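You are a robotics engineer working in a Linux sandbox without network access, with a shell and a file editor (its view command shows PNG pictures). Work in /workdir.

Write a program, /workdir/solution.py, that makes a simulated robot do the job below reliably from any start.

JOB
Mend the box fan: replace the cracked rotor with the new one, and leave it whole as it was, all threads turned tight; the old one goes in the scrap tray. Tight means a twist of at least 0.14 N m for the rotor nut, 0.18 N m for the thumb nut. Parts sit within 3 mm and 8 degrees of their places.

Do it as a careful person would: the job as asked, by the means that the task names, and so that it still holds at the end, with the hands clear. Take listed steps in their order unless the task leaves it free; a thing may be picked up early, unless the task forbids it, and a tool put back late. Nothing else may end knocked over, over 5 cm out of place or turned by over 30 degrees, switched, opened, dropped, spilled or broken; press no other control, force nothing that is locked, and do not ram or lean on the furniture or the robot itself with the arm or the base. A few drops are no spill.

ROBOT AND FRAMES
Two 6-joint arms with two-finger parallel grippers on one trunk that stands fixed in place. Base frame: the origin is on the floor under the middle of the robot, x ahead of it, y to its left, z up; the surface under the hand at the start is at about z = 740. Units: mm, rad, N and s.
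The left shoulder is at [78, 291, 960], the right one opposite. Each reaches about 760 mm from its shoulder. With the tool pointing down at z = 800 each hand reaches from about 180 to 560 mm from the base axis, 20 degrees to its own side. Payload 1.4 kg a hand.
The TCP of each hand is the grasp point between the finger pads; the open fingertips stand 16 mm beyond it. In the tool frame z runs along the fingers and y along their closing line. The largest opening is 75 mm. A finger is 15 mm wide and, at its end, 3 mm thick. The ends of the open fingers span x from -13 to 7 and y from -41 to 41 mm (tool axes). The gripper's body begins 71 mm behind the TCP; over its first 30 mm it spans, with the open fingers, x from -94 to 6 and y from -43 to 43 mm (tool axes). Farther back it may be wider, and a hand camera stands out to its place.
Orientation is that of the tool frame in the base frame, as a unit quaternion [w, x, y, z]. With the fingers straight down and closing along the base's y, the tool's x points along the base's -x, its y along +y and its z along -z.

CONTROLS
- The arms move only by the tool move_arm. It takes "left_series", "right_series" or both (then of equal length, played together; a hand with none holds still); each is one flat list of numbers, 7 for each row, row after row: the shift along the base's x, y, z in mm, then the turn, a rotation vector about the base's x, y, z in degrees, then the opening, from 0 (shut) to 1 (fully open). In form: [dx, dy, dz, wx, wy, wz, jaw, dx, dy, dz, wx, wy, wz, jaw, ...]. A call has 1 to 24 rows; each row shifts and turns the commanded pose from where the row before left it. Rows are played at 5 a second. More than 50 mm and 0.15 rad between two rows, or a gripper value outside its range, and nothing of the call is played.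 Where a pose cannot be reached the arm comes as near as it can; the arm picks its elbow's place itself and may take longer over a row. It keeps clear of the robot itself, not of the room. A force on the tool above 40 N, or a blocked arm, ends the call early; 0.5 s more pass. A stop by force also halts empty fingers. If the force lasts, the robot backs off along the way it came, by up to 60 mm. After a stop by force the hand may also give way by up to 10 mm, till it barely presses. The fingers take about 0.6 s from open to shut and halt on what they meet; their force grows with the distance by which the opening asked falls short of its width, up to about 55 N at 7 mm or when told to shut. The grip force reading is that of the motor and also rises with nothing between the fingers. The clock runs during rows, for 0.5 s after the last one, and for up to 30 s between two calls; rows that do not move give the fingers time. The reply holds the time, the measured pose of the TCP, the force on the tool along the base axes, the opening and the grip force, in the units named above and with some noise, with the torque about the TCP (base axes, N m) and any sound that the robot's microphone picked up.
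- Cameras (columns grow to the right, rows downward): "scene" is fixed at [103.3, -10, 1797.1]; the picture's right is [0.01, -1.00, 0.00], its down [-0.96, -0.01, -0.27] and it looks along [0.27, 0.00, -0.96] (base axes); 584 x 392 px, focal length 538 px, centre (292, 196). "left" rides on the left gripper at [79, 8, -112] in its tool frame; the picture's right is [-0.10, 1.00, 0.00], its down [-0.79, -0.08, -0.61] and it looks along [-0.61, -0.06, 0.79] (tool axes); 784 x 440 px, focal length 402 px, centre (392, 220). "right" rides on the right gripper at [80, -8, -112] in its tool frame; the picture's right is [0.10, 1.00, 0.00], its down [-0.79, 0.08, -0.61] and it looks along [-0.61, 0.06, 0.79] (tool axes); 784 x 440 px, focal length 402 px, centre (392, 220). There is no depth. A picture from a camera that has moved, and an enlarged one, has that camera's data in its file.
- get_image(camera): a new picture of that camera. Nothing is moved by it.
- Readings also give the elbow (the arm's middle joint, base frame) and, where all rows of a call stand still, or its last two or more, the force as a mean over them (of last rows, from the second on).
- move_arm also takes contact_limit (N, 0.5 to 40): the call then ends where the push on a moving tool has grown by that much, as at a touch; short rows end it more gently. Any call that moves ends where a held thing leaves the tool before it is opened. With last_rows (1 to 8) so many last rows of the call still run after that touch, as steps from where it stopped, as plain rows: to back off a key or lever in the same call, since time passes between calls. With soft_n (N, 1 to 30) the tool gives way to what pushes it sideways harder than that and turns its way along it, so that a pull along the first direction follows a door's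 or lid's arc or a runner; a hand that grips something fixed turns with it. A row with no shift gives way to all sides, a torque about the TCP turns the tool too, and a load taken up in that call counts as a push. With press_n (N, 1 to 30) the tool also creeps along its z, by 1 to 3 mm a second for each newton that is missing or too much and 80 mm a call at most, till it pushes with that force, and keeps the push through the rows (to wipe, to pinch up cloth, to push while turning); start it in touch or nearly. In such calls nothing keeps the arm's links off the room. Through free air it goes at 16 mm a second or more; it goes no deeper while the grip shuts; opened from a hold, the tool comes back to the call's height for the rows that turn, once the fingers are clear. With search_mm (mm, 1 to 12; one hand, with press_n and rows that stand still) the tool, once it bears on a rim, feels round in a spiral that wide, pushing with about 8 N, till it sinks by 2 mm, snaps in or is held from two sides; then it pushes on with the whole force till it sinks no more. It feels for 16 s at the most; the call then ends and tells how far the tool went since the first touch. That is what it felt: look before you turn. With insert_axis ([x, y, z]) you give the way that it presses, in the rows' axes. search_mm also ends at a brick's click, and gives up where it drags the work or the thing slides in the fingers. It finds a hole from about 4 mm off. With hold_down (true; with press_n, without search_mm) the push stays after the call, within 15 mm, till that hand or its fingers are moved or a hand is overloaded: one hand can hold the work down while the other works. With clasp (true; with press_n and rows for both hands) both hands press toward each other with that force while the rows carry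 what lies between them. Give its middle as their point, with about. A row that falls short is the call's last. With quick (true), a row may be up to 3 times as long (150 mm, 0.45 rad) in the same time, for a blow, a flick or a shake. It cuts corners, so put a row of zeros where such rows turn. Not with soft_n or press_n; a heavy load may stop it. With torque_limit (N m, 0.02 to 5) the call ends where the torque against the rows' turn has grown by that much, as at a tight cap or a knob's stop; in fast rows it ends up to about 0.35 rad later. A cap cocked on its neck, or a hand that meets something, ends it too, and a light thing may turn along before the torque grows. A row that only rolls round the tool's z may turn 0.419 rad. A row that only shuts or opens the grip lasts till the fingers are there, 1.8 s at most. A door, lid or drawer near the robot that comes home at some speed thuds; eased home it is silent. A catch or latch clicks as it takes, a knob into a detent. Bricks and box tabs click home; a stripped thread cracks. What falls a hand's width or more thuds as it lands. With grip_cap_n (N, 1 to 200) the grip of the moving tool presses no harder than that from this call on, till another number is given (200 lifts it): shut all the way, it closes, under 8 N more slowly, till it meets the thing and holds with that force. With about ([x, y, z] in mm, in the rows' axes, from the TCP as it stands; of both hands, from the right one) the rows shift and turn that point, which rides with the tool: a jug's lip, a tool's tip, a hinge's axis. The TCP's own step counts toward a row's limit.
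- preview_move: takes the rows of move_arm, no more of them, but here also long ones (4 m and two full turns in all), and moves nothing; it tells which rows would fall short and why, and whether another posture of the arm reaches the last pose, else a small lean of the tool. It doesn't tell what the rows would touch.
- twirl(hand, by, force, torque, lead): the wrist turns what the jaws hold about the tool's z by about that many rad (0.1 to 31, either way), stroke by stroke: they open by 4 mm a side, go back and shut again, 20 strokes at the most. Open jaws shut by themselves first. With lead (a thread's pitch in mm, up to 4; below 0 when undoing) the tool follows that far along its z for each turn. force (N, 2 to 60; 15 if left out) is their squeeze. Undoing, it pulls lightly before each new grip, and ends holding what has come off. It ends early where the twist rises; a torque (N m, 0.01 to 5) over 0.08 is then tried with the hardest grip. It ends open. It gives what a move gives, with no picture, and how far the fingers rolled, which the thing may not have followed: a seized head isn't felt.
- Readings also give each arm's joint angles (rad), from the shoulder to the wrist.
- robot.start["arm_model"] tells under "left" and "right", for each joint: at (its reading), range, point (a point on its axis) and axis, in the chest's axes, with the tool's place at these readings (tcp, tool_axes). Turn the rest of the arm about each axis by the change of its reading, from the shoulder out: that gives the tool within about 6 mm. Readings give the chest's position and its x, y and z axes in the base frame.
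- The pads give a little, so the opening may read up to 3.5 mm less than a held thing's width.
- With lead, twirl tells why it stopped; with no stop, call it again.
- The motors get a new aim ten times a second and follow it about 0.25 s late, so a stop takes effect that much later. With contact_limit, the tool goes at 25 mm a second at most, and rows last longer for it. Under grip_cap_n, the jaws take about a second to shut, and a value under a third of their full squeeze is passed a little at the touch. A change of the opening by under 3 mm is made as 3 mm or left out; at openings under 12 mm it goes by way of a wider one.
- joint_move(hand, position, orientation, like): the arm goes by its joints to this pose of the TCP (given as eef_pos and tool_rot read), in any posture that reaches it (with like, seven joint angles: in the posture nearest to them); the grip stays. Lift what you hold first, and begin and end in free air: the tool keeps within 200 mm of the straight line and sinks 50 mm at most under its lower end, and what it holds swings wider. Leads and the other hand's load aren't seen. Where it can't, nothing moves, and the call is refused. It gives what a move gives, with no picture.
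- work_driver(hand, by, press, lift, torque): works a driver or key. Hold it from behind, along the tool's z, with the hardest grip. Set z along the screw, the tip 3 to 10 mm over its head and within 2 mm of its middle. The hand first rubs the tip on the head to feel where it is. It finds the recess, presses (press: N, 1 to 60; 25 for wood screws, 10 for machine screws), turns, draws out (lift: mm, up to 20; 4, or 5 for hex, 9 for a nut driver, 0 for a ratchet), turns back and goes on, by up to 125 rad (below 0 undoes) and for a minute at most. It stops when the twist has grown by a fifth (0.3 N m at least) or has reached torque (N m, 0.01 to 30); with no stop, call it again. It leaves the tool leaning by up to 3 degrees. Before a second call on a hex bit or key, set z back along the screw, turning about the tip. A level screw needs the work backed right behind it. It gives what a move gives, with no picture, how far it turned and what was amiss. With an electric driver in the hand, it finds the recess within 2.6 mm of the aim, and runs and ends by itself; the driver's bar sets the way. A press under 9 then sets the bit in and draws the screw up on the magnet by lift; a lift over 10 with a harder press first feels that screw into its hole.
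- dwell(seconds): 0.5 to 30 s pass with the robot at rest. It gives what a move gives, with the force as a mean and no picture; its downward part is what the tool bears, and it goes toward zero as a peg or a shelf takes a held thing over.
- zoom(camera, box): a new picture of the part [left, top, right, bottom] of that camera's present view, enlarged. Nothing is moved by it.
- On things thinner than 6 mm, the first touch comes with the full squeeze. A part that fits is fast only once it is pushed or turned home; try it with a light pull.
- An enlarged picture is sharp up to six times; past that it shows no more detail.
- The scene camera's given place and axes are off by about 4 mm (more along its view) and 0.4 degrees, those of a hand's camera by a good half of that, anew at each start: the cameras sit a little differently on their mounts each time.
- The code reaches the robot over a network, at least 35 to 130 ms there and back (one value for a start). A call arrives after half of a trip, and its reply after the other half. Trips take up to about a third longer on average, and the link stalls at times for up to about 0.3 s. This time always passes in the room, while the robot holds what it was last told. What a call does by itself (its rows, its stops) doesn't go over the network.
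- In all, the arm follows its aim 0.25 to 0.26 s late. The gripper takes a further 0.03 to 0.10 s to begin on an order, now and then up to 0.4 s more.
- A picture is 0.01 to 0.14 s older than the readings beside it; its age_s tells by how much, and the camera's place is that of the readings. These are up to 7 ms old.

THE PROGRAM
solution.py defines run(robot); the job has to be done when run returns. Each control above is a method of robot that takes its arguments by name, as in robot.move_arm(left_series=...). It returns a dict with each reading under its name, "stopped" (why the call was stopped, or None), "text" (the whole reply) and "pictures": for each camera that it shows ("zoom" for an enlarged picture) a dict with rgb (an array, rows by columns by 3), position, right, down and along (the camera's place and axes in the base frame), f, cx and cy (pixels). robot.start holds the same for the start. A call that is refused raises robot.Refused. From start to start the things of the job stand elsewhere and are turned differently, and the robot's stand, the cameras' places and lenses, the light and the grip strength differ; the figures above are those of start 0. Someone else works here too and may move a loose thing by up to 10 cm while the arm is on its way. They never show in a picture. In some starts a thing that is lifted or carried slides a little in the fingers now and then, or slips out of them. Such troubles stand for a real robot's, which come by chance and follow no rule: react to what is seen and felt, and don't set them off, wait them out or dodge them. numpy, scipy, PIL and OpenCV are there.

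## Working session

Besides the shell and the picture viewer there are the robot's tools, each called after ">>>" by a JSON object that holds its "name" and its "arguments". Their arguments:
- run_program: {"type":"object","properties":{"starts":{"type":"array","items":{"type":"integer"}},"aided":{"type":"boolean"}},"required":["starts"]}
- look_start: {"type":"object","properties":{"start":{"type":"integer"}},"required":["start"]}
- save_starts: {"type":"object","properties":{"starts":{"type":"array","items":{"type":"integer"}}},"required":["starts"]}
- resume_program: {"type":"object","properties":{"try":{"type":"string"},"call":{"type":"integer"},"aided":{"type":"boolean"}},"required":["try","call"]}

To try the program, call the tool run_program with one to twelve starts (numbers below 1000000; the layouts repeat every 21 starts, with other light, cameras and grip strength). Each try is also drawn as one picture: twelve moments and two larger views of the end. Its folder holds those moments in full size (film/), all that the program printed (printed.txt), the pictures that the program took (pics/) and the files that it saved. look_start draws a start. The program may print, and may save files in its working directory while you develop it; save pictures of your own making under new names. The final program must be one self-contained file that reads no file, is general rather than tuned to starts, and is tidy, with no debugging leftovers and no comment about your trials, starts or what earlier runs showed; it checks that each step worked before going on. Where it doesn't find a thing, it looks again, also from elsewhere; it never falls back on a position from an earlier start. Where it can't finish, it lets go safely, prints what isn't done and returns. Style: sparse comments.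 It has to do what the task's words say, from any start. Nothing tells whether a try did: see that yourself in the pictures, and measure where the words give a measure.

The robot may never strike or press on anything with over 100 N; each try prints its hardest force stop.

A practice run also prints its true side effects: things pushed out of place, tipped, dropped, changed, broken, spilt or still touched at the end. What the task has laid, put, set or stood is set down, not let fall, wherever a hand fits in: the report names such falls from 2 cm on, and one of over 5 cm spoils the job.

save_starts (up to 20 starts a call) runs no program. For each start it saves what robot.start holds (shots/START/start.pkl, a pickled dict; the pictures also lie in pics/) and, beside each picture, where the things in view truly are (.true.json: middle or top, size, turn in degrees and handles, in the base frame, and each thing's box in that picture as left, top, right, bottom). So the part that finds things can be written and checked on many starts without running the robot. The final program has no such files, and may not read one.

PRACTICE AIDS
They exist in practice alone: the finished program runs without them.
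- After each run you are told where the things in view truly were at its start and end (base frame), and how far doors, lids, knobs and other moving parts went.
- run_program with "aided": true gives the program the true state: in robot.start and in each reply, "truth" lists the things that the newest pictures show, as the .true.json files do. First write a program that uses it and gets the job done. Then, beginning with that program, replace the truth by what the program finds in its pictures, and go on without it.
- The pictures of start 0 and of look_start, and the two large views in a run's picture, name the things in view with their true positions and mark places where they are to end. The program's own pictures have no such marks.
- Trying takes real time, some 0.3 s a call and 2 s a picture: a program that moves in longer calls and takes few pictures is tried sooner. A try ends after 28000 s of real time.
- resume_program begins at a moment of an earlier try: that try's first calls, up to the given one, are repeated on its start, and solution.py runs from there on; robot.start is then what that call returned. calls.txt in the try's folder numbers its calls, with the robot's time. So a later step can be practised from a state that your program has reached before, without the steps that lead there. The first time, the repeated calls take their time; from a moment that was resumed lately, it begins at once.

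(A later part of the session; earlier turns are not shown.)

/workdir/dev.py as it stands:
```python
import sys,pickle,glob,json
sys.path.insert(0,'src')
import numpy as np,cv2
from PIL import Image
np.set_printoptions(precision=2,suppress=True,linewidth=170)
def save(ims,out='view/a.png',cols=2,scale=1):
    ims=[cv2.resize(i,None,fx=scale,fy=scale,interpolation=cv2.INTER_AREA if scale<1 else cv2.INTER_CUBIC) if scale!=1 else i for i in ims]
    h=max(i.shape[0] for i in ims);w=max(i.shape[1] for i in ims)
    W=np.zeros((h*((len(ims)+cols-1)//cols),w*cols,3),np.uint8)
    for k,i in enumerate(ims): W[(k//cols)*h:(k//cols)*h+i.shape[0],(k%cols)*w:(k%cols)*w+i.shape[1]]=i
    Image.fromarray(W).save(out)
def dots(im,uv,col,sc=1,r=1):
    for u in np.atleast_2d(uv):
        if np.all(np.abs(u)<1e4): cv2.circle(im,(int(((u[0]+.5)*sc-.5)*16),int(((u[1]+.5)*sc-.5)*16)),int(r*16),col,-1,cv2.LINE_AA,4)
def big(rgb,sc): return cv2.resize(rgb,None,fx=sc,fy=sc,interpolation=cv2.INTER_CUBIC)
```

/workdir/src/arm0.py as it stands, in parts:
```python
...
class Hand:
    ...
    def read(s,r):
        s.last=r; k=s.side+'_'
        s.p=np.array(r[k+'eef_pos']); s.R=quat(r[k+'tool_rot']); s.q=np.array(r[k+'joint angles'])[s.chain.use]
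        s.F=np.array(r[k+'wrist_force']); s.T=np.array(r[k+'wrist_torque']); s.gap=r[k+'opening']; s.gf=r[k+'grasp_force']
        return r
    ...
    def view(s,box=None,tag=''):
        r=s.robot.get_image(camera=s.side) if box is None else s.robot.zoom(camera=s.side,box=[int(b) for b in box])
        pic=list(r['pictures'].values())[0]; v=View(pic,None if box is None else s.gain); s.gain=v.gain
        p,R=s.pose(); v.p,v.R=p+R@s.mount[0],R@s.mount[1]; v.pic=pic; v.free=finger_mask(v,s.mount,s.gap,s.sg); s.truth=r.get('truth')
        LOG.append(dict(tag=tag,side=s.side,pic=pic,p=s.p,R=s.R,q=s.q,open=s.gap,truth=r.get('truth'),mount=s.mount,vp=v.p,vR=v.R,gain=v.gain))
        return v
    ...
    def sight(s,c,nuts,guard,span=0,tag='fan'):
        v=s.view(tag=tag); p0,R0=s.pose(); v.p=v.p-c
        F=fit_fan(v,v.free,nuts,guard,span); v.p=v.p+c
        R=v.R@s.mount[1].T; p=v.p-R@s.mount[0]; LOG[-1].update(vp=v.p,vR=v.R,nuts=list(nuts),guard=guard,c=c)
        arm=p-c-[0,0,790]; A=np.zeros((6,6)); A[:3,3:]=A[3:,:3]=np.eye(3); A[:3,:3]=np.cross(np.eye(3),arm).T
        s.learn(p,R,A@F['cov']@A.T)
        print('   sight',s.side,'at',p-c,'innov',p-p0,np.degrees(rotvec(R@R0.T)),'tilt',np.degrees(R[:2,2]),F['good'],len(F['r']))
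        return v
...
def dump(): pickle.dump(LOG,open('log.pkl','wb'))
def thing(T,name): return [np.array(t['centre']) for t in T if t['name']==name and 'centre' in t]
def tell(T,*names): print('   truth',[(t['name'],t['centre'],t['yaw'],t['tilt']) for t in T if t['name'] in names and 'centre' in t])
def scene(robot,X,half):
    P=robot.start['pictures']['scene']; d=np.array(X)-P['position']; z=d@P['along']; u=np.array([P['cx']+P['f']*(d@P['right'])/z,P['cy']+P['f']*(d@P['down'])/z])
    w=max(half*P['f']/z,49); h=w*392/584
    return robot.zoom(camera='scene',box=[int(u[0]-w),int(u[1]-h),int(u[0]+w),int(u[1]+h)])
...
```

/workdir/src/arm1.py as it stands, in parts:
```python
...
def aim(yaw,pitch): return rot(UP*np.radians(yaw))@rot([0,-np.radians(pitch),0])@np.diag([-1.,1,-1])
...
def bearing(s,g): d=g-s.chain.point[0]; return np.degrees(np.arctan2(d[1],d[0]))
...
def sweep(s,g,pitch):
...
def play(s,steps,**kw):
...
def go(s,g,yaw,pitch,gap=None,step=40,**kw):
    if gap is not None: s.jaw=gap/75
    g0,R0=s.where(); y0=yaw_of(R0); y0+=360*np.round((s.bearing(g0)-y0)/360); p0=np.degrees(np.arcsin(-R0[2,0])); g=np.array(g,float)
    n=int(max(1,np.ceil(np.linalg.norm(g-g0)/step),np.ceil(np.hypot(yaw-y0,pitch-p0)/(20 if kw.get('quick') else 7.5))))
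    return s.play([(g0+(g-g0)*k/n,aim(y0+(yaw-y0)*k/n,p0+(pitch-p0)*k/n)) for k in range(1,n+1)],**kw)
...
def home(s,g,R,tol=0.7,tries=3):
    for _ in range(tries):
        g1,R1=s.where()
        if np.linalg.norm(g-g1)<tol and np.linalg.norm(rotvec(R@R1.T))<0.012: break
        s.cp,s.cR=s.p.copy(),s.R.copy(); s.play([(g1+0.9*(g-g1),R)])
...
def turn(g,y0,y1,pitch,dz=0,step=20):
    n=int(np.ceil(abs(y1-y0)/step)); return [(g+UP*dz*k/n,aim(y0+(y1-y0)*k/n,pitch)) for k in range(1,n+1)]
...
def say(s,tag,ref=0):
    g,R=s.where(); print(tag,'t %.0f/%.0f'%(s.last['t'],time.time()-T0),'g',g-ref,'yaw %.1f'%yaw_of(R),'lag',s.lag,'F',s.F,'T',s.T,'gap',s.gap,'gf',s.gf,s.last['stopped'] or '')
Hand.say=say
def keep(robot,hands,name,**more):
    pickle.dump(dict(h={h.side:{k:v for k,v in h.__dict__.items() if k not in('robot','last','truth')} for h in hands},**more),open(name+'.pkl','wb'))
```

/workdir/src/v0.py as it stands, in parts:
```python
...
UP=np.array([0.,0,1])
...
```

View /workdir/view/a.png

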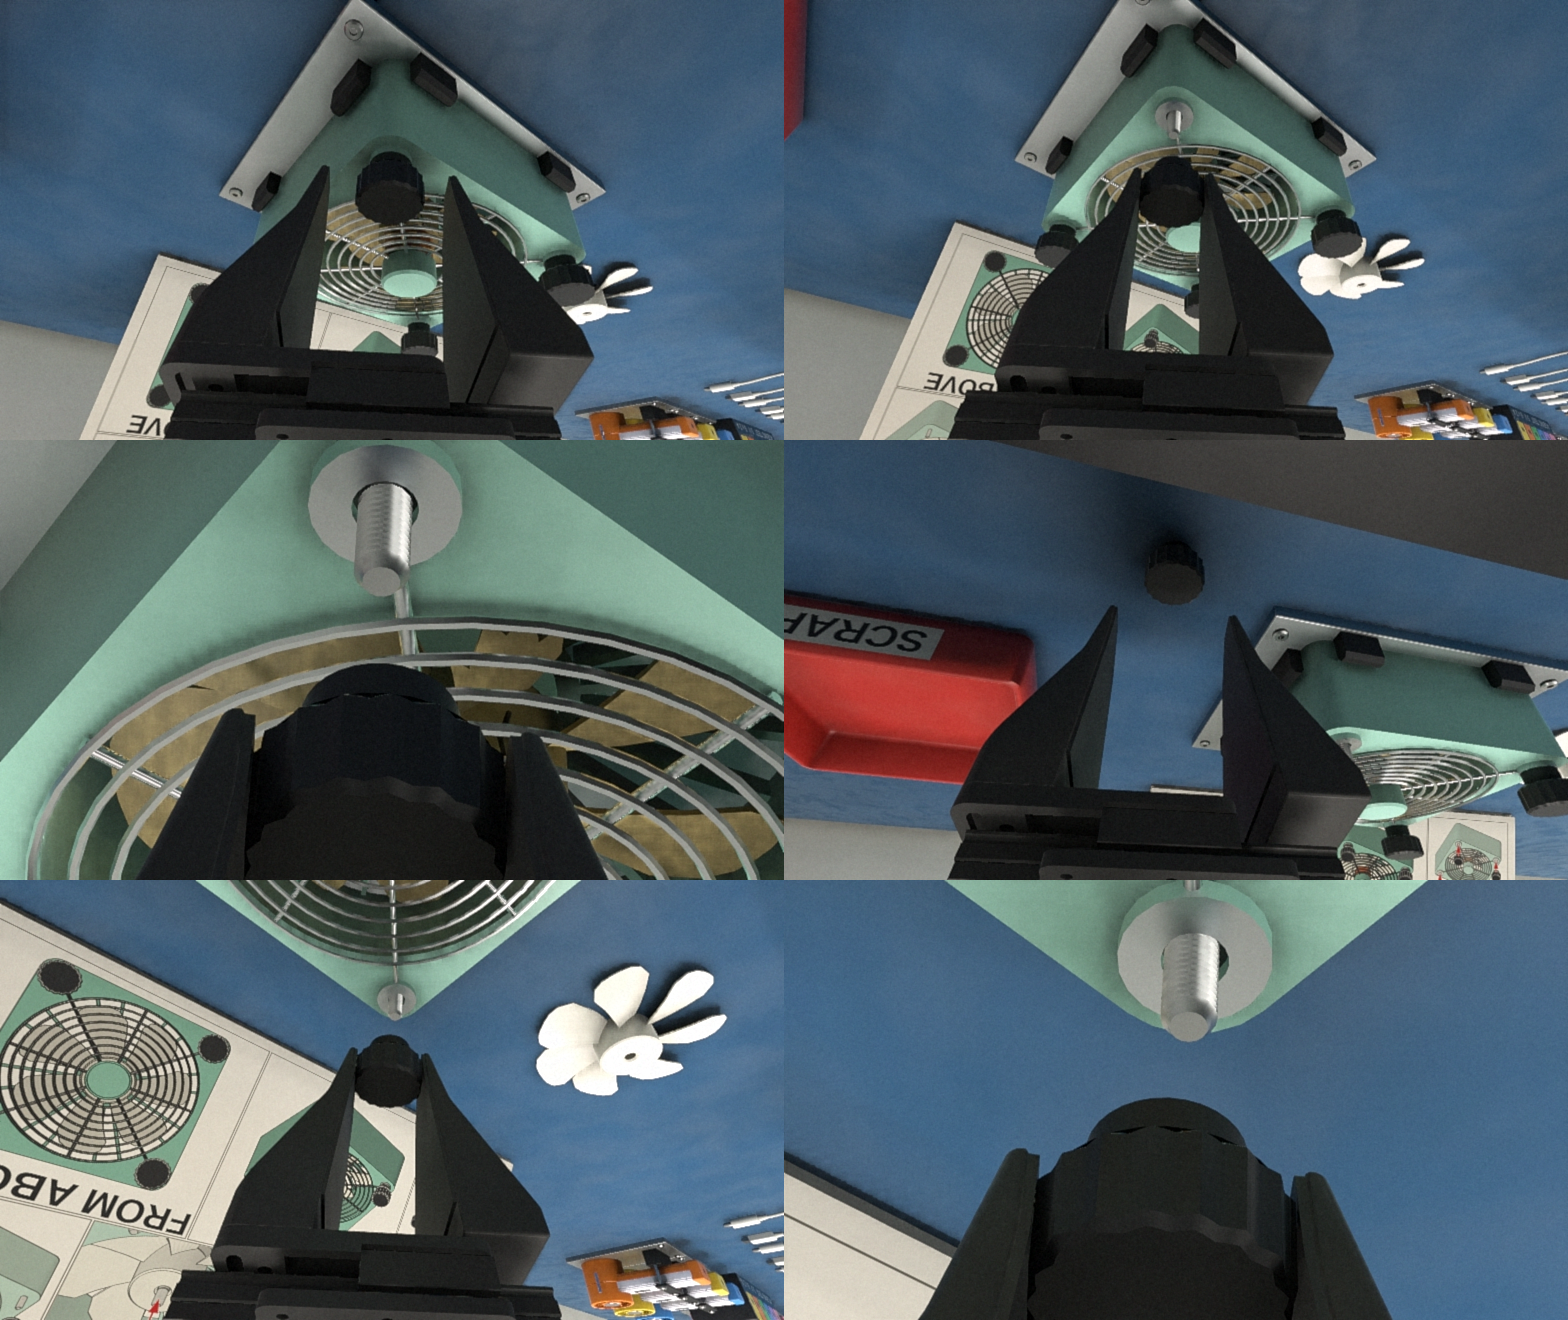

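View /workdir/view/b.png

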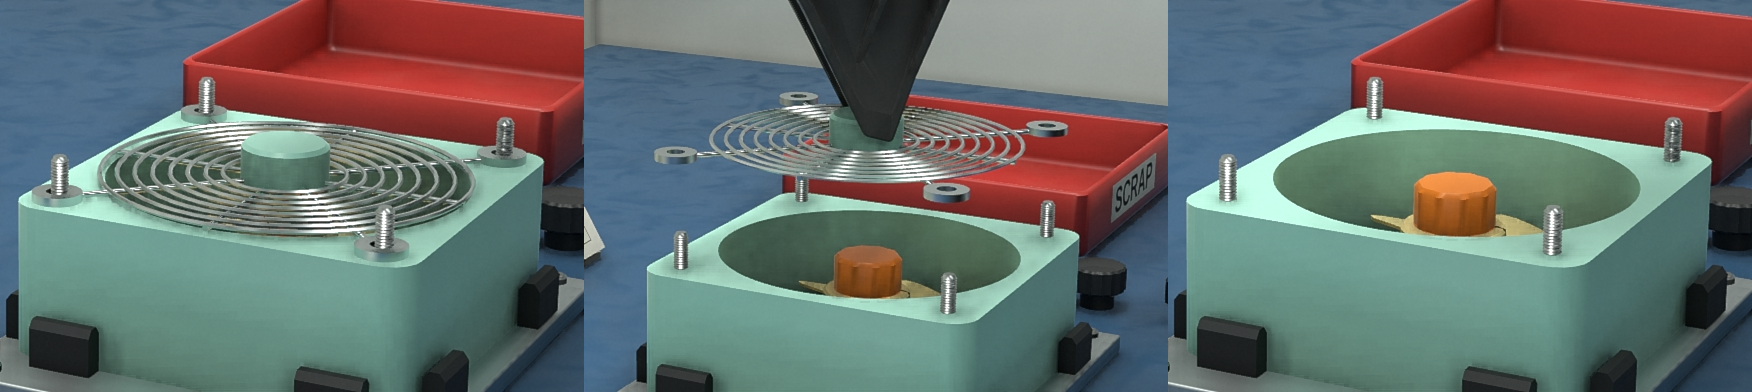

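```bash
cd /workdir && pkill top; tail -5 runs/009_start8/calls.txt; python3 - <<'E'
import re
s=open('src/arm1.py').read()
s=s[:s.index('def keep(')]+'''def keep(hands,name):
    pickle.dump({h.side:{k:getattr(h,k) for k in ('x','P','seen_q','mount','cp','cR','jaw')} for h in hands},open(name+'.pkl','wb'))
def restore(hands,path):
    D=pickle.load(open(path,'rb'))
    for h in hands: h.__dict__.update(D[h.side])
'''
open('src/arm1.py','w').write(s)
E
cat > src/exp.py <<'E'
def run(robot):
  try:
    S=pickle.load(open('/workdir/shots/8/start.pkl','rb'))
    for k in ('arm_model','chest axes','chest position'): robot.start.setdefault(k,S[k])
    h=Hand(robot,'right'); h.jaw=50/75
    h.mount=pickle.load(open('/workdir/runs/009_start8/log.pkl','rb'))[-1]['mount']
    c=thing(S_TRUTH(),'box fan case')[0]*[1,1,0]
    mid=h.bearing(c); pitch=15
    h.sight(c,[],False,70); h.go(c+[-40,20,880],mid-30,pitch); h.sight(c,[],False,40);h.go(c+[0,0,840],mid+40,pitch); h.sight(c,[],False,20)
    h.go(c+[0,0,820],mid,pitch,45); h.sight(c,[],False,0); h.view([294,60,490,170],tag='z')
    g=c+[0,0,794]
    h.go(g,mid,pitch,step=8); h.sight(c,[],False); h.home(g,aim(mid,pitch)); h.say('at',g); keep([h],'s0')
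    print([t for t in h.truth if t['name'] in('rotor nut','cracked rotor','box fan case')])
    h.play([22]); h.say('grip',g)
    for a in range(1,7):
        h.play(turn(g,mid+8*a-8,mid+8*a,pitch,0,8),torque_limit=0.45); h.say('ccw',g); tell(h.last['truth'],'rotor nut','cracked rotor','box fan case')
        if h.last['stopped']: break
    h.view(tag='a')
    keep([h],'s1')
  finally: dump()
def S_TRUTH():
    import json,glob
    return json.load(open(glob.glob('/workdir/shots/8/pics/*right.true.json')[0]))
E
cat shots/8/pics/*right.true.json | head -c 2500; cat src/v0.py src/arm0.py src/arm1.py src/exp.py > solution.py
```

```text
155 364.4 s move_arm
156 364.5 s get_image
157 364.7 s zoom
158 365.7 s move_arm
159 365.7 s get_image
{"time_s": 0.0, "things": [{"name": "new rotor", "centre": [370.0, 128.0, 751.0], "size": [114.0, 114.0, 22.0], "yaw": -102.0, "tilt": 0, "foot_top_z": [740.0, 762.0], "box": [600, 81, 710, 179]}, {"name": "wire guard", "centre": [358.0, -90.0, 807.0], "size": [131.0, 131.0, 14.0], "yaw": -90.0, "tilt": 0, "foot_top_z": [799.0, 814.0], "box": [396, 69, 550, 196]}, {"name": "rotor nut", "centre": [358.0, -90.0, 792.0], "size": [27.0, 27.0, 15.0], "yaw": -90.0, "tilt": 0, "foot_top_z": [784.0, 799.0], "box": [452, 117, 480, 137]}, {"name": "thumb nut", "centre": [301.0, -33.0, 813.0], "size": [25.0, 25.0, 20.0], "yaw": -90.0, "tilt": 0, "foot_top_z": [803.0, 823.0], "box": [536, 68, 572, 104]}, {"name": "thumb nut", "centre": [415.0, -33.0, 813.0], "size": [25.0, 25.0, 20.0], "yaw": -90.0, "tilt": 0, "foot_top_z": [803.0, 823.0], "box": [507, 186, 534, 214]}, {"name": "thumb nut", "centre": [301.0, -147.0, 813.0], "size": [25.0, 25.0, 20.0], "yaw": -90.0, "tilt": 0, "foot_top_z": [803.0, 823.0], "box": [399, 62, 433, 98]}, {"name": "thumb nut",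 "centre": [415.0, -147.0, 813.0], "size": [25.0, 25.0, 20.0], "yaw": -90.0, "tilt": 0, "foot_top_z": [803.0, 823.0], "box": [391, 183, 419, 211]}, {"name": "cracked rotor", "centre": [358.0, -90.0, 773.0], "size": [114.0, 114.0, 22.0], "yaw": -90.0, "tilt": 0, "foot_top_z": [762.0, 784.0], "box": [407, 71, 521, 174]}, {"name": "scrap tray", "top": [418.0, -390.0, 744.0], "size": [160.0, 160.0], "yaw": -90.0}, {"name": "box fan case", "centre": [358.0, -90.0, 781.0], "size": [140.0, 140.0, 67.0], "yaw": -90.0, "tilt": 0, "foot_top_z": [748.0, 815.0], "box": [389, 41, 562, 201]}, {"name": "scrap tray", "centre": [418.0, -390.0, 757.0], "size": [170.0, 170.0, 35.0], "yaw": -90.0, "tilt": 0, "foot_top_z": [740.0, 775.0], "box": [43, 73, 262, 235]}, {"name": "box fan leaflet", "centre": [629.0, 19.0, 873.0], "size": [420.0, 193.0, 265.0], "yaw": -86.0, "tilt": 0, "foot_top_z": [740.0, 1005.0], "box": [356, 238, 736, 440]}]}
```

```bash
cd /workdir && sed -i "s/\.true.json')\[0\]))/.true.json')[0]))['things']/" src/exp.py && cat src/v0.py src/arm0.py src/arm1.py src/exp.py > solution.py
```

```text
(no output)
```

>>> {"name": "resume_program", "arguments": {"try": "009_start8", "call": 159, "aided": true}}

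```text
start 8: the program ran to its end; ended at 382 s after 20 calls; force stops 0; side effects: bf spinner is still touched; picture: runs/010_start8/film.png
truly, at the start (base frame, mm): new rotor middle [370.0, 128.0, 751.0], turned -102.0 degrees; wire guard middle [358.0, -90.0, 807.0], turned -90.0 degrees; rotor nut middle [358.0, -90.0, 792.0], turned -90.0 degrees; thumb nut middle [301.0, -33.0, 813.0], turned -90.0 degrees; thumb nut middle [415.0, -33.0, 813.0], turned -90.0 degrees; thumb nut middle [301.0, -147.0, 813.0], turned -90.0 degrees; thumb nut middle [415.0, -147.0, 813.0], turned -90.0 degrees; cracked rotor middle [358.0, -90.0, 773.0], turned -90.0 degrees; scrap tray top [418.0, -390.0, 744.0], turned -90.0 degrees; box fan case middle [358.0, -90.0, 781.0], turned -90.0 degrees; scrap tray middle [418.0, -390.0, 757.0], turned -90.0 degrees; box fan leaflet middle [629.0, 19.0, 873.0], turned -86.0 degrees
truly, at the end (base frame, mm): new rotor middle [370.0, 128.0, 751.0], turned -102.0 degrees; wire guard middle [249.0, -374.0, 747.0], turned -90.0 degrees; rotor nut middle [358.0, -90.0, 792.0], turned -42.0 degrees; thumb nut middle [350.0, -243.0, 750.0], turned -35.0 degrees; thumb nut middle [394.0, -243.0, 750.0], turned -26.0 degrees; thumb nut middle [261.0, -241.0, 750.0], turned -13.0 degrees; thumb nut middle [306.0, -243.0, 750.0], turned -6.0 degrees; cracked rotor middle [358.0, -90.0, 773.0], turned -90.0 degrees; scrap tray top [418.0, -390.0, 744.0], turned -90.0 degrees; box fan case middle [358.0, -90.0, 782.0], turned -89.0 degrees; box fan leaflet middle [629.0, 19.0, 873.0], turned -86.0 degrees; scrap tray middle [418.0, -390.0, 757.0], turned -90.0 degrees
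74  -1.75 802.77] innov [ 0.06 -0.3  -0.26] [ 0.05  0.02 -0.2 ] tilt [12.03  8.75] 193 213
at t 376/516 g [ 0.39 -0.55 -0.13] yaw 34.8 lag [ 0.31 -0.58 -0.07] F [ 1.7  1.5 -0.8] T [-0.02 -0.03  0.02] gap 45.2 gf 0.0 
[{'name': 'rotor nut', 'centre': [358.0, -90.0, 792.0], 'size': [27.0, 27.0, 15.0], 'yaw': -90.0, 'tilt': 0, 'foot_top_z': [784.0, 799.0]}, {'name': 'cracked rotor', 'centre': [359.0, -89.0, 773.0], 'size': [114.0, 114.0, 22.0], 'yaw': -91.0, 'tilt': 0, 'foot_top_z': [762.0, 784.0]}, {'name': 'box fan case', 'centre': [358.0, -90.0, 781.0], 'size': [140.0, 140.0, 67.0], 'yaw': -90.0, 'tilt': 0, 'foot_top_z': [748.0, 815.0]}]
grip t 377/517 g [ 0.05 -0.32 -0.3 ] yaw 35.1 lag [-0.11 -0.15 -0.24] F [-1.  -1.4  0.5] T [-0.01 -0.1   0.04] gap 26.2 gf 39.3 
ccw t 378/519 g [-0.32 -0.77 -0.3 ] yaw 41.6 lag [-0.42 -0.74 -0.3 ] F [2.1 2.7 0.6] T [-0.05 -0.06 -0.29] gap 26.2 gf 39.5 
   truth [('rotor nut', [358.0, -90.0, 792.0], -84.0, 0), ('cracked rotor', [358.0, -90.0, 773.0], -90.0, 0), ('box fan case', [358.0, -90.0, 781.0], -89.0, 0)]
ccw t 378/521 g [-0.29 -0.73  0.52] yaw 50.4 lag [-0.33 -0.73  0.5 ] F [3.  2.7 0.8] T [-0.16  0.01 -0.2 ] gap 26.2 gf 40.1 
   truth [('rotor nut', [358.0, -90.0, 792.0], -75.0, 0), ('cracked rotor', [358.0, -90.0, 773.0], -90.0, 0), ('box fan case', [358.0, -90.0, 782.0], -89.0, 0)]
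ccw t 379/522 g [-0.19 -0.79 -0.01] yaw 59.3 lag [-0.17 -0.78  0.01] F [-4.7 -2.6 -0.5] T [ 0.07 -0.12 -0.17] gap 26.2 gf 39.6 
   truth [('rotor nut', [358.0, -90.0, 792.0], -66.0, 0), ('cracked rotor', [358.0, -90.0, 773.0], -90.0, 0), ('box fan case', [358.0, -90.0, 782.0], -89.0, 0)]
ccw t 380/523 g [-0.72  0.03  0.16] yaw 67.8 lag [-0.63  0.09  0.21] F [-3.6 -3.1 -0.8] T [ 0.02 -0.07 -0.1 ] gap 26.2 gf 39.4 
   truth [('rotor nut', [358.0, -90.0, 792.0], -58.0, 0), ('cracked rotor', [358.0, -90.0, 773.0], -90.0, 0), ('box fan case', [358.0, -90.0, 782.0], -89.0, 0)]
ccw t 381/524 g [-0.82 -0.06  0.37] yaw 75.4 lag [-0.79 -0.01  0.41] F [-0.1  0.3 -0.1] T [-0.03 -0.01 -0.08] gap 26.2 gf 40.4 
   truth [('rotor nut', [358.0, -90.0, 792.0], -50.0, 0), ('cracked rotor', [358.0, -90.0, 773.0], -90.0, 0), ('box fan case', [358.0, -90.0, 782.0], -89.0, 0)]
ccw t 382/526 g [-0.2  -0.63  0.4 ] yaw 83.3 lag [-0.15 -0.59  0.42] F [1.5 1.  0.6] T [ 0.02 -0.14 -0.09] gap 26.2 gf 40.2 
   truth [('rotor nut', [358.0, -90.0, 792.0], -42.0, 0), ('cracked rotor', [358.0, -90.0, 773.0], -90.0, 0), ('box fan case', [358.0, -90.0, 782.0], -89.0, 0)]
```

```bash
cd /workdir && tail -3 runs/010_start8/calls.txt; cat >> src/arm1.py <<'E'
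import json,glob
def shot_truth(n): return json.load(open(glob.glob('/workdir/shots/%d/pics/*right.true.json'%n)[0]))['things']
def tr(h,*names): return [(t['centre'],t['yaw'],t['tilt']) for t in h.last['truth'] if t['name'] in names and 'centre' in t]
E
cat > src/exp.py <<'E'
def run(robot):
  try:
    h=Hand(robot,'right'); restore([h],'/workdir/runs/010_start8/s1.pkl')
    c=thing(shot_truth(8),'box fan case')[0]*[1,1,0]
    mid=h.bearing(c); pitch=15; g=c+[0,0,794.13]
    y0,y1=h.sweep(g,pitch); print(y0,y1); cur=mid+48; done=48
    for i in range(12):
        dz=(y1-y0)/360
        h.play([35]+turn(g,cur,y0,pitch,0,23)+[None]+[22]+turn(g,y0,y1,pitch,dz,21),quick=True); cur=y1
        g=g+UP*dz; done+=y1-y0
        h.say('turn',g); print('  ',done,tr(h,'rotor nut','cracked rotor','box fan case')); keep([h],'s%d'%i)
        if i%3==2:
            h.play([35]+turn(g,cur,mid,pitch,0,23)+[None],quick=True); cur=mid; h.sight(c,[],False); h.view([294,100,490,210],tag='z')
  finally: dump()
E
cat src/v0.py src/arm0.py src/arm1.py src/exp.py > solution.py
```

```text
177 380.8 s move_arm
178 381.8 s move_arm
179 381.9 s get_image
```

>>> {"name": "resume_program", "arguments": {"try": "010_start8", "call": 179, "aided": true}}

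```text
start 8: the program ran to its end; ended at 457 s after 24 calls; force stops 0; side effects: none; picture: runs/011_start8/film.png
truly, at the start (base frame, mm): new rotor middle [370.0, 128.0, 751.0], turned -102.0 degrees; wire guard middle [358.0, -90.0, 807.0], turned -90.0 degrees; rotor nut middle [358.0, -90.0, 792.0], turned -90.0 degrees; thumb nut middle [301.0, -33.0, 813.0], turned -90.0 degrees; thumb nut middle [415.0, -33.0, 813.0], turned -90.0 degrees; thumb nut middle [301.0, -147.0, 813.0], turned -90.0 degrees; thumb nut middle [415.0, -147.0, 813.0], turned -90.0 degrees; cracked rotor middle [358.0, -90.0, 773.0], turned -90.0 degrees; scrap tray top [418.0, -390.0, 744.0], turned -90.0 degrees; box fan case middle [358.0, -90.0, 781.0], turned -90.0 degrees; scrap tray middle [418.0, -390.0, 757.0], turned -90.0 degrees; box fan leaflet middle [629.0, 19.0, 873.0], turned -86.0 degrees
truly, at the end (base frame, mm): new rotor middle [370.0, 128.0, 751.0], turned -102.0 degrees; wire guard middle [249.0, -374.0, 747.0], turned -90.0 degrees; rotor nut middle [358.0, -89.0, 798.0], turned 15.0 degrees; thumb nut middle [261.0, -241.0, 750.0], turned -13.0 degrees; thumb nut middle [306.0, -243.0, 750.0], turned -6.0 degrees; cracked rotor middle [359.0, -90.0, 773.0], turned -90.0 degrees; box fan case middle [358.0, -89.0, 781.0], turned -90.0 degrees; box fan leaflet middle [629.0, 19.0, 873.0], turned -86.0 degrees; scrap tray middle [418.0, -390.0, 757.0], turned -90.0 degrees
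143.0 lag [-0.83 -1.26 -0.16] F [-4.6 -3.5 -0.1] T [ 0.09 -0.12 -0.04] gap 26.2 gf 35.5 
   912.0 [([359.0, -90.0, 794.0], 99.0, 0), ([359.0, -90.0, 773.0], -90.0, 0), ([359.0, -90.0, 782.0], -90.0, 0)]
turn t 412/49 g [-0.58 -0.37 -0.35] yaw 143.0 lag [-0.53 -0.36 -0.36] F [-5.9 -4.5  1.4] T [ 0.19 -0.2  -0.09] gap 25.8 gf 40.3 
   1128.0 [([359.0, -89.0, 795.0], -47.0, 1), ([359.0, -89.0, 774.0], -90.0, 0), ([359.0, -89.0, 782.0], -90.0, 0)]
turn t 418/55 g [-1.14 -0.57 -0.06] yaw 143.1 lag [-1.13 -0.56 -0.06] F [-4.9 -4.1  2.8] T [ 0.31 -0.29 -0.07] gap 25.8 gf 40.0 
   1344.0 [([359.0, -89.0, 795.0], 169.0, 0), ([359.0, -89.0, 773.0], -90.0, 0), ([359.0, -89.0, 782.0], -90.0, 0)]
   sight right at [ -2.32  -2.23 805.57] innov [ 0.03 -0.04 -0.02] [ 0.06 -0.07 -0.11] tilt [12.28  8.45] 194 214
turn t 425/63 g [ 0.17 -1.13  0.57] yaw 142.8 lag [ 0.18 -1.05  0.62] F [-3.7 -4.6  0.9] T [ 0.22 -0.17 -0.04] gap 26.2 gf 35.1 
   1560.0 [([359.0, -89.0, 797.0], 23.0, 1), ([359.0, -90.0, 774.0], -90.0, 0), ([359.0, -89.0, 782.0], -90.0, 0)]
turn t 430/69 g [ 0.05 -1.38  0.42] yaw 143.0 lag [ 0.08 -1.35  0.42] F [-4.6 -3.2  0.2] T [ 0.   -0.16 -0.05] gap 26.2 gf 39.0 
   1776.0 [([359.0, -89.0, 797.0], -122.0, 1), ([359.0, -89.0, 774.0], -90.0, 0), ([359.0, -89.0, 782.0], -90.0, 0)]
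turn t 436/75 g [ 0.63 -1.38  0.  ] yaw 143.1 lag [ 0.58 -1.25  0.12] F [-4.  -4.  -0.2] T [ 0.13 -0.08 -0.04] gap 26.2 gf 39.2 
   1992.0 [([359.0, -89.0, 798.0], 92.0, 0), ([359.0, -89.0, 774.0], -90.0, 0), ([359.0, -89.0, 782.0], -90.0, 0)]
   sight right at [ -4.29  -0.6  806.41] innov [ 0.07  0.21 -0.35] [-0.03  0.08 -0.  ] tilt [12.67  8.19] 196 217
turn t 443/84 g [ 0.63 -1.43  0.39] yaw 143.0 lag [ 0.63 -1.39  0.42] F [-4.6 -3.8  1.2] T [-0.02 -0.08 -0.05] gap 25.8 gf 40.0 
   2208.0 [([358.0, -89.0, 798.0], -52.0, 1), ([359.0, -90.0, 773.0], -90.0, 0), ([359.0, -89.0, 781.0], -90.0, 0)]
turn t 449/90 g [ 0.55 -1.07 -0.36] yaw 143.2 lag [ 0.53 -0.99 -0.28] F [-3.8 -3.6  0.5] T [ 0.06 -0.03 -0.04] gap 25.8 gf 34.9 
   2424.0 [([358.0, -89.0, 798.0], 161.0, 2), ([359.0, -90.0, 773.0], -90.0, 0), ([359.0, -89.0, 781.0], -90.0, 0)]
turn t 455/97 g [ 0.42 -0.84  0.28] yaw 142.9 lag [ 0.43 -0.79  0.31] F [ 0.7 -2.4  0. ] T [0.03 0.01 0.  ] gap 26.2 gf 38.3 
   2640.0 [([358.0, -89.0, 799.0], 15.0, 1), ([359.0, -90.0, 773.0], -90.0, 0), ([358.0, -89.0, 781.0], -90.0, 0)]
   sight right at [ -4.39   1.45 810.15] innov [-0.36  0.27 -0.33] [ 0.03 -0.12 -0.02] tilt [13.07  8.56] 203 216
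```

```bash
cd /workdir; tail -2 runs/011_start8/calls.txt; grep -A1 '^turn' runs/011_start8/printed.txt | grep -v '^turn' | grep -v '^--'; python3 -c "
from dev import *
L=pickle.load(open('runs/011_start8/log.pkl','rb'))
L0=pickle.load(open('runs/010_start8/log.pkl','rb'))
for i,l in enumerate(L0+L): print(i,l['tag'],l['side'],l['p'],l['open'])
A=L0+L
ims=[A[i]['pic']['rgb'] for i in (3,4,5,6,len(A)-2,len(A)-1)]
save(ims)
"
```

```text
202 456.9 s get_image
203 457.0 s zoom
   264.0 [([358.0, -90.0, 793.0], 174.0, 1), ([359.0, -90.0, 774.0], -90.0, 0), ([358.0, -90.0, 782.0], -89.0, 0)]
   480.0 [([359.0, -89.0, 793.0], 29.0, 0), ([359.0, -89.0, 773.0], -90.0, 0), ([359.0, -89.0, 782.0], -90.0, 0)]
   696.0 [([359.0, -89.0, 794.0], -116.0, 0), ([359.0, -90.0, 773.0], -90.0, 0), ([359.0, -89.0, 782.0], -90.0, 0)]
   912.0 [([359.0, -90.0, 794.0], 99.0, 0), ([359.0, -90.0, 773.0], -90.0, 0), ([359.0, -90.0, 782.0], -90.0, 0)]
   1128.0 [([359.0, -89.0, 795.0], -47.0, 1), ([359.0, -89.0, 774.0], -90.0, 0), ([359.0, -89.0, 782.0], -90.0, 0)]
   1344.0 [([359.0, -89.0, 795.0], 169.0, 0), ([359.0, -89.0, 773.0], -90.0, 0), ([359.0, -89.0, 782.0], -90.0, 0)]
   1560.0 [([359.0, -89.0, 797.0], 23.0, 1), ([359.0, -90.0, 774.0], -90.0, 0), ([359.0, -89.0, 782.0], -90.0, 0)]
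   1776.0 [([359.0, -89.0, 797.0], -122.0, 1), ([359.0, -89.0, 774.0], -90.0, 0), ([359.0, -89.0, 782.0], -90.0, 0)]
   1992.0 [([359.0, -89.0, 798.0], 92.0, 0), ([359.0, -89.0, 774.0], -90.0, 0), ([359.0, -89.0, 782.0], -90.0, 0)]
   2208.0 [([358.0, -89.0, 798.0], -52.0, 1), ([359.0, -90.0, 773.0], -90.0, 0), ([359.0, -89.0, 781.0], -90.0, 0)]
   2424.0 [([358.0, -89.0, 798.0], 161.0, 2), ([359.0, -90.0, 773.0], -90.0, 0), ([359.0, -89.0, 781.0], -90.0, 0)]
   2640.0 [([358.0, -89.0, 799.0], 15.0, 1), ([359.0, -90.0, 773.0], -90.0, 0), ([358.0, -89.0, 781.0], -90.0, 0)]
0 fan right [359.2 -93.4 859.8] 50.3
1 fan right [318.6 -66.5 889.1] 50.3
2 fan right [361.1 -89.6 850.3] 50.3
3 fan right [359.6 -90.  829. ] 45.2
4 z right [359.6 -90.  829. ] 45.2
5 fan right [359.3 -89.6 803. ] 45.2
6 a right [361.8 -91.4 803.9] 26.2
7 fan right [359.7 -90.1 804.4] 35.0
8 z right [359.7 -90.1 804.4] 35.0
9 fan right [359.2 -89.2 805.9] 35.0
10 z right [359.2 -89.2 805.9] 35.0
11 fan right [357.2 -87.8 807.1] 35.4
12 z right [357.2 -87.8 807.1] 35.4
13 fan right [357.5 -86.  811.1] 35.0
14 z right [357.5 -86.  811.1] 35.0
```

View /workdir/view/a.png

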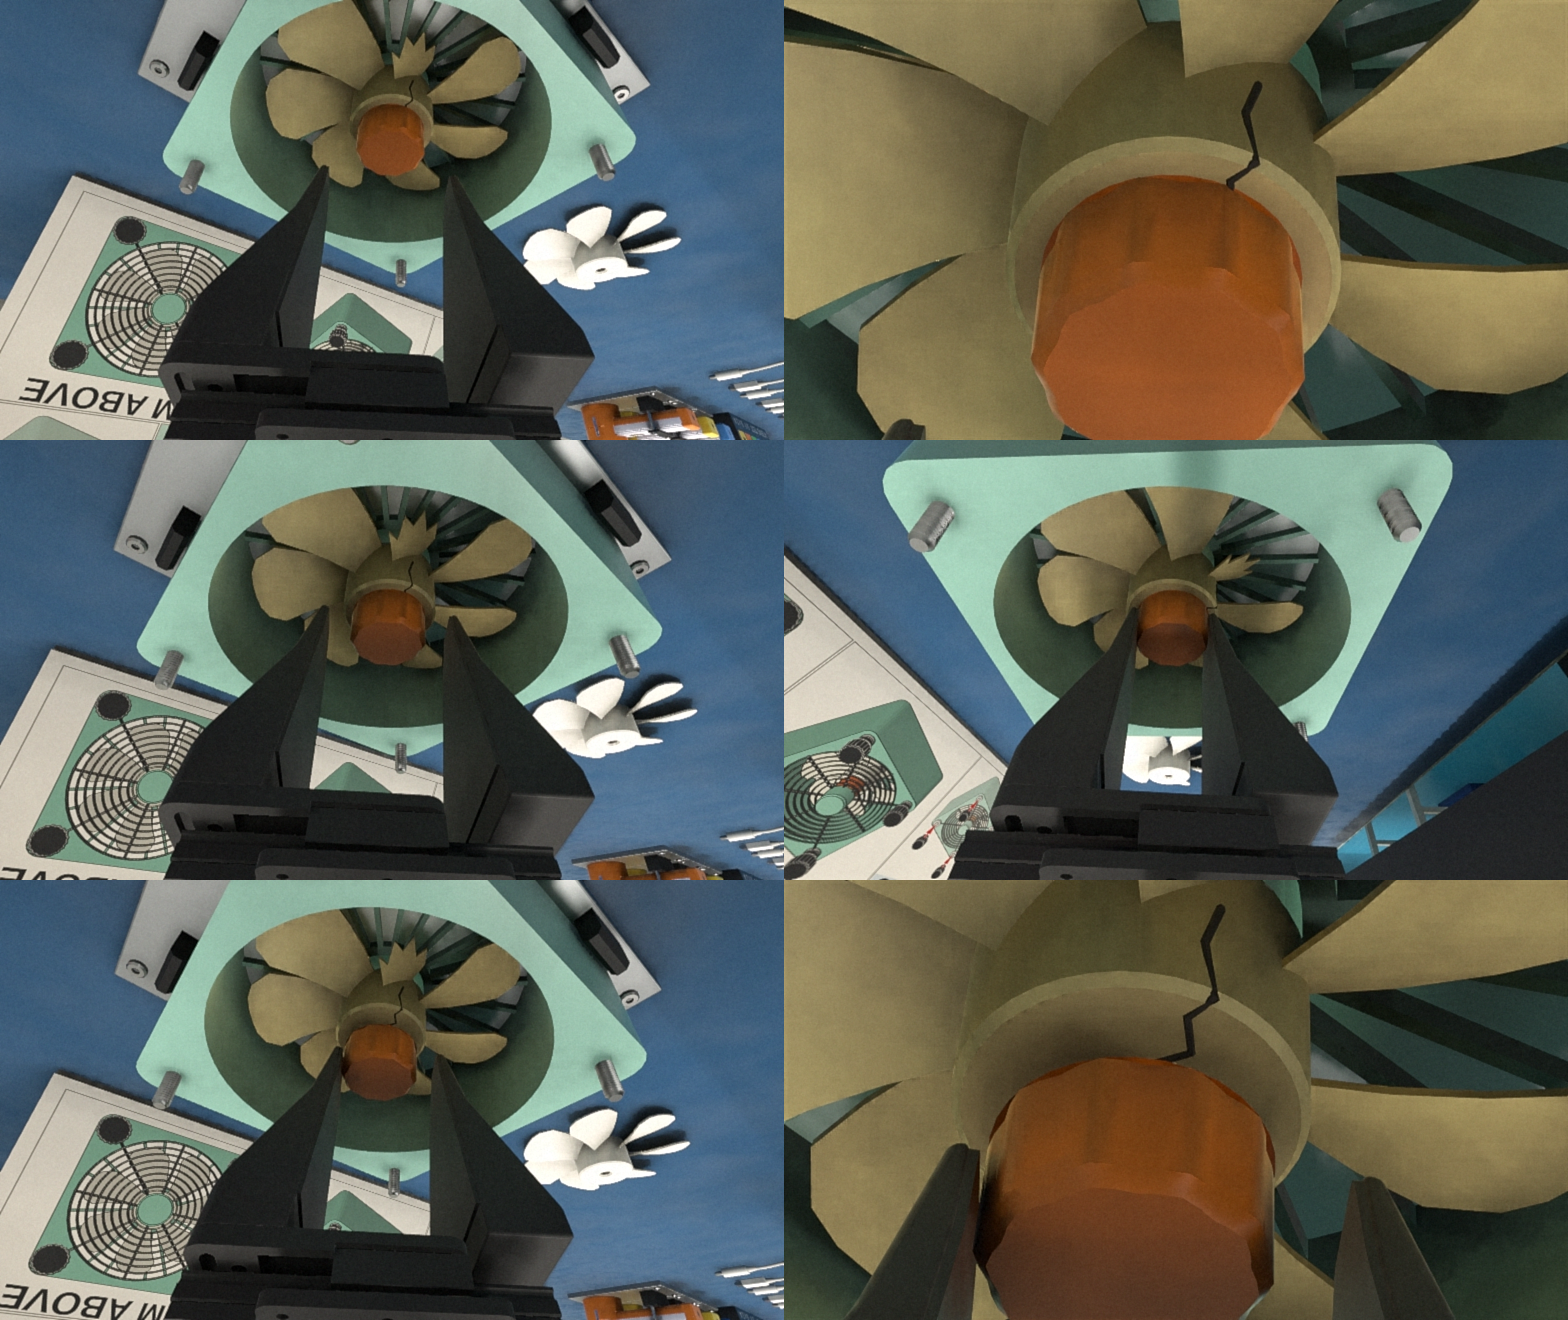

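```bash
cd /workdir && cat > src/exp.py <<'E'
def run(robot):
  try:
    h=Hand(robot,'right'); restore([h],'/workdir/runs/011_start8/s11.pkl'); h.cp,h.cR=h.p.copy(),h.R.copy(); h.jaw=35/75
    c=thing(shot_truth(8),'box fan case')[0]*[1,1,0]
    mid=h.bearing(c); pitch=15; g=c+[0,0,801.3]
    y0,y1=h.sweep(g,pitch); cur=mid; done=2640
    h.sight(c,[],False); h.home(g,aim(mid,pitch))
    for i in range(4):
        h.play([35]+turn(g,cur,y0,pitch,0,23)+[None]+[22]+turn(g,y0,y1,pitch,0,21),quick=True); cur=y1; done+=y1-y0
        h.play([35]+turn(g,cur,mid,pitch,0,23)+[None],quick=True); cur=mid; h.sight(c,[],False); print('  ',done,tr(h,'rotor nut'))
        h.home(g,aim(mid,pitch))
    h.play([22])
    for dz in (4,8,14,30):
        h.go(g+UP*dz,mid,pitch,step=4); h.say('lift',g); print(tr(h,'rotor nut','box fan case'))
        if tr(h,'box fan case')[0][0][2]>782.5: return
    h.sight(c,[],False,0,'held'); h.view([294,60,490,170],tag='z'); scene(robot,c+[0,0,800],60)
    s=c+[-130,-85,0]
    h.go(g+UP*60,mid,pitch); h.go(s+[0,0,860],mid,pitch); h.go(s+[0,0,760],mid,pitch); h.go(s+[0,0,750],mid,pitch,step=4); h.say('down',s)
    h.play([42]); h.go(s+[0,0,790],mid,pitch); h.view(tag='parked'); print(tr(h,'rotor nut')); h.go(s+[0,0,860],mid,pitch)
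    h.go(c+[0,0,850],mid,pitch,52); h.sight(c,[],False,20); h.go(c+[0,0,815],mid,pitch); h.sight(c,[],False); h.view([294,60,490,170],tag='z')
    g=c+[0,0,783.7]; h.go(g,mid,pitch,step=8); h.sight(c,[],False); h.home(g,aim(mid,pitch)); h.say('hub',g); keep([h],'s0')
    h.play([30]); h.say('grip',g)
    for dz in (4,8,14,22,32,50):
        h.go(g+UP*dz,mid,pitch,step=4); h.say('lift',g); print(tr(h,'cracked rotor','box fan case'))
        if tr(h,'box fan case')[0][0][2]>783.5: return
    h.view(tag='held'); scene(robot,c+[0,0,820],100); keep([h],'s1')
  finally: dump()
E
cat src/v0.py src/arm0.py src/arm1.py src/exp.py > solution.py
```

```text
(no output)
```

>>> {"name": "resume_program", "arguments": {"try": "011_start8", "call": 203, "aided": true}}

```text
start 8: the program crashed; ended at 498 s after 28 calls; force stops 0; side effects: bf spinner is still touched; picture: runs/012_start8/film.png
truly, at the start (base frame, mm): new rotor middle [370.0, 128.0, 751.0], turned -102.0 degrees; wire guard middle [358.0, -90.0, 807.0], turned -90.0 degrees; rotor nut middle [358.0, -90.0, 792.0], turned -90.0 degrees; thumb nut middle [301.0, -33.0, 813.0], turned -90.0 degrees; thumb nut middle [415.0, -33.0, 813.0], turned -90.0 degrees; thumb nut middle [301.0, -147.0, 813.0], turned -90.0 degrees; thumb nut middle [415.0, -147.0, 813.0], turned -90.0 degrees; cracked rotor middle [358.0, -90.0, 773.0], turned -90.0 degrees; scrap tray top [418.0, -390.0, 744.0], turned -90.0 degrees; box fan case middle [358.0, -90.0, 781.0], turned -90.0 degrees; scrap tray middle [418.0, -390.0, 757.0], turned -90.0 degrees; box fan leaflet middle [629.0, 19.0, 873.0], turned -86.0 degrees
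truly, at the end (base frame, mm): new rotor middle [370.0, 128.0, 751.0], turned -102.0 degrees; wire guard middle [249.0, -374.0, 747.0], turned -90.0 degrees; rotor nut middle [358.0, -89.0, 828.0], turned 153.0 degrees; thumb nut middle [261.0, -241.0, 750.0], turned -13.0 degrees; thumb nut middle [306.0, -243.0, 750.0], turned -6.0 degrees; cracked rotor middle [359.0, -90.0, 773.0], turned -90.0 degrees; box fan case middle [358.0, -90.0, 781.0], turned -90.0 degrees; box fan leaflet middle [629.0, 19.0, 873.0], turned -86.0 degrees; scrap tray middle [418.0, -390.0, 757.0], turned -90.0 degrees
   sight right at [ -4.53   1.37 810.02] innov [ 0.21 -0.21 -0.06] [-0.   -0.09 -0.03] tilt [13.04  8.53] 203 216
   sight right at [ -4.25  -3.19 809.57] innov [-0.3   0.09 -0.15] [0.13 0.01 0.01] tilt [12.16  8.65] 193 214
   2856.0 [([359.0, -89.0, 798.0], -131.0, 0)]
   sight right at [ -2.77  -2.01 810.37] innov [-0.02  0.16 -0.04] [-0.08 -0.11 -0.01] tilt [12.26  8.41] 199 214
   3072.0 [([359.0, -89.0, 798.0], 83.0, 0)]
   sight right at [ -2.93  -1.14 811.01] innov [-0.16  0.1   0.35] [ 0.02 -0.04  0.01] tilt [12.4   8.32] 196 215
   3288.0 [([359.0, -89.0, 798.0], -63.0, 0)]
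   sight right at [ -2.18  -3.08 809.85] innov [ 0.3  -0.26  0.01] [ 0.01 -0.02 -0.05] tilt [12.11  8.12] 197 213
   3504.0 [([359.0, -89.0, 798.0], 152.0, 0)]
lift t 494/127 g [-0.09  0.21  3.5 ] yaw 35.0 lag [-0.1   0.25 -0.48] F [ 0.8  0.1 -1.4] T [ 0.02 -0.06  0.04] gap 25.8 gf 34.4 
[([358.0, -89.0, 801.0], 153.0, 0), ([358.0, -90.0, 781.0], -90.0, 0)]
lift t 495/129 g [ 0.12 -0.22  7.85] yaw 34.9 lag [ 0.09 -0.26 -0.18] F [ 4.6  3.1 -2.3] T [-0.06  0.   -0.05] gap 25.8 gf 34.7 
[([358.0, -89.0, 805.0], 153.0, 0), ([358.0, -90.0, 781.0], -90.0, 0)]
lift t 496/130 g [ 0.01  0.21 13.18] yaw 35.1 lag [-0.03  0.13 -0.89] F [ 0.   0.5 -2.8] T [ 0.02 -0.06 -0.03] gap 25.8 gf 34.4 
[([358.0, -88.0, 811.0], 153.0, 1), ([358.0, -90.0, 781.0], -90.0, 0)]
lift t 497/131 g [-0.16 -0.21 30.49] yaw 35.2 lag [-0.16 -0.19  0.5 ] F [-1.3 -0.1 -1.6] T [ 0.04  0.   -0.02] gap 25.8 gf 35.1 
[([358.0, -89.0, 828.0], 153.0, 0), ([358.0, -90.0, 781.0], -90.0, 0)]
   sight right at [ -3.82  -1.98 840.94] innov [-0.36  0.53 -0.12] [ 0.04 -0.12  0.01] tilt [12.2   8.47] 191 195
Traceback (most recent call last):
  File "solution.py", line 423, in run
    h.sight(c,[],False,0,'held'); h.view([294,60,490,170],tag='z'); scene(robot,c+[0,0,800],60)
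                                                                    ~~~~~^^^^^^^^^^^^^^^^^^^^^^
  File "solution.py", line 317, in scene
    P=robot.start['pictures']['scene']; d=np.array(X)-P['position']; z=d@P['along']; u=np.array([P['cx']+P['f']*(d@P['right'])/z,P['cy']+P['f']*(d@P['down'])/z])
      ~~~~~~~~~~~~~~~~~~~~~~~^^^^^^^^^
KeyError: 'scene'
```

```bash
cd /workdir && tail -2 runs/012_start8/calls.txt
python3 - <<'E'
s=open('src/arm0.py').read()
s=s.replace("P=robot.start['pictures']['scene'];","P=robot.start['pictures'].get('scene') or pickle.load(open('/workdir/shots/8/start.pkl','rb'))['pictures']['scene'];")
open('src/arm0.py','w').write(s)
s=open('src/exp.py').read()
a=s.index("    y0,y1=h.sweep"); b=s.index("    h.sight(c,[],False,0,'held')")
s=s[:a]+"    h.jaw=22/75\n"+s[b:]
open('src/exp.py','w').write(s)
E
cat src/v0.py src/arm0.py src/arm1.py src/exp.py > solution.py
```

```text
230 497.5 s get_image
231 497.6 s zoom
```

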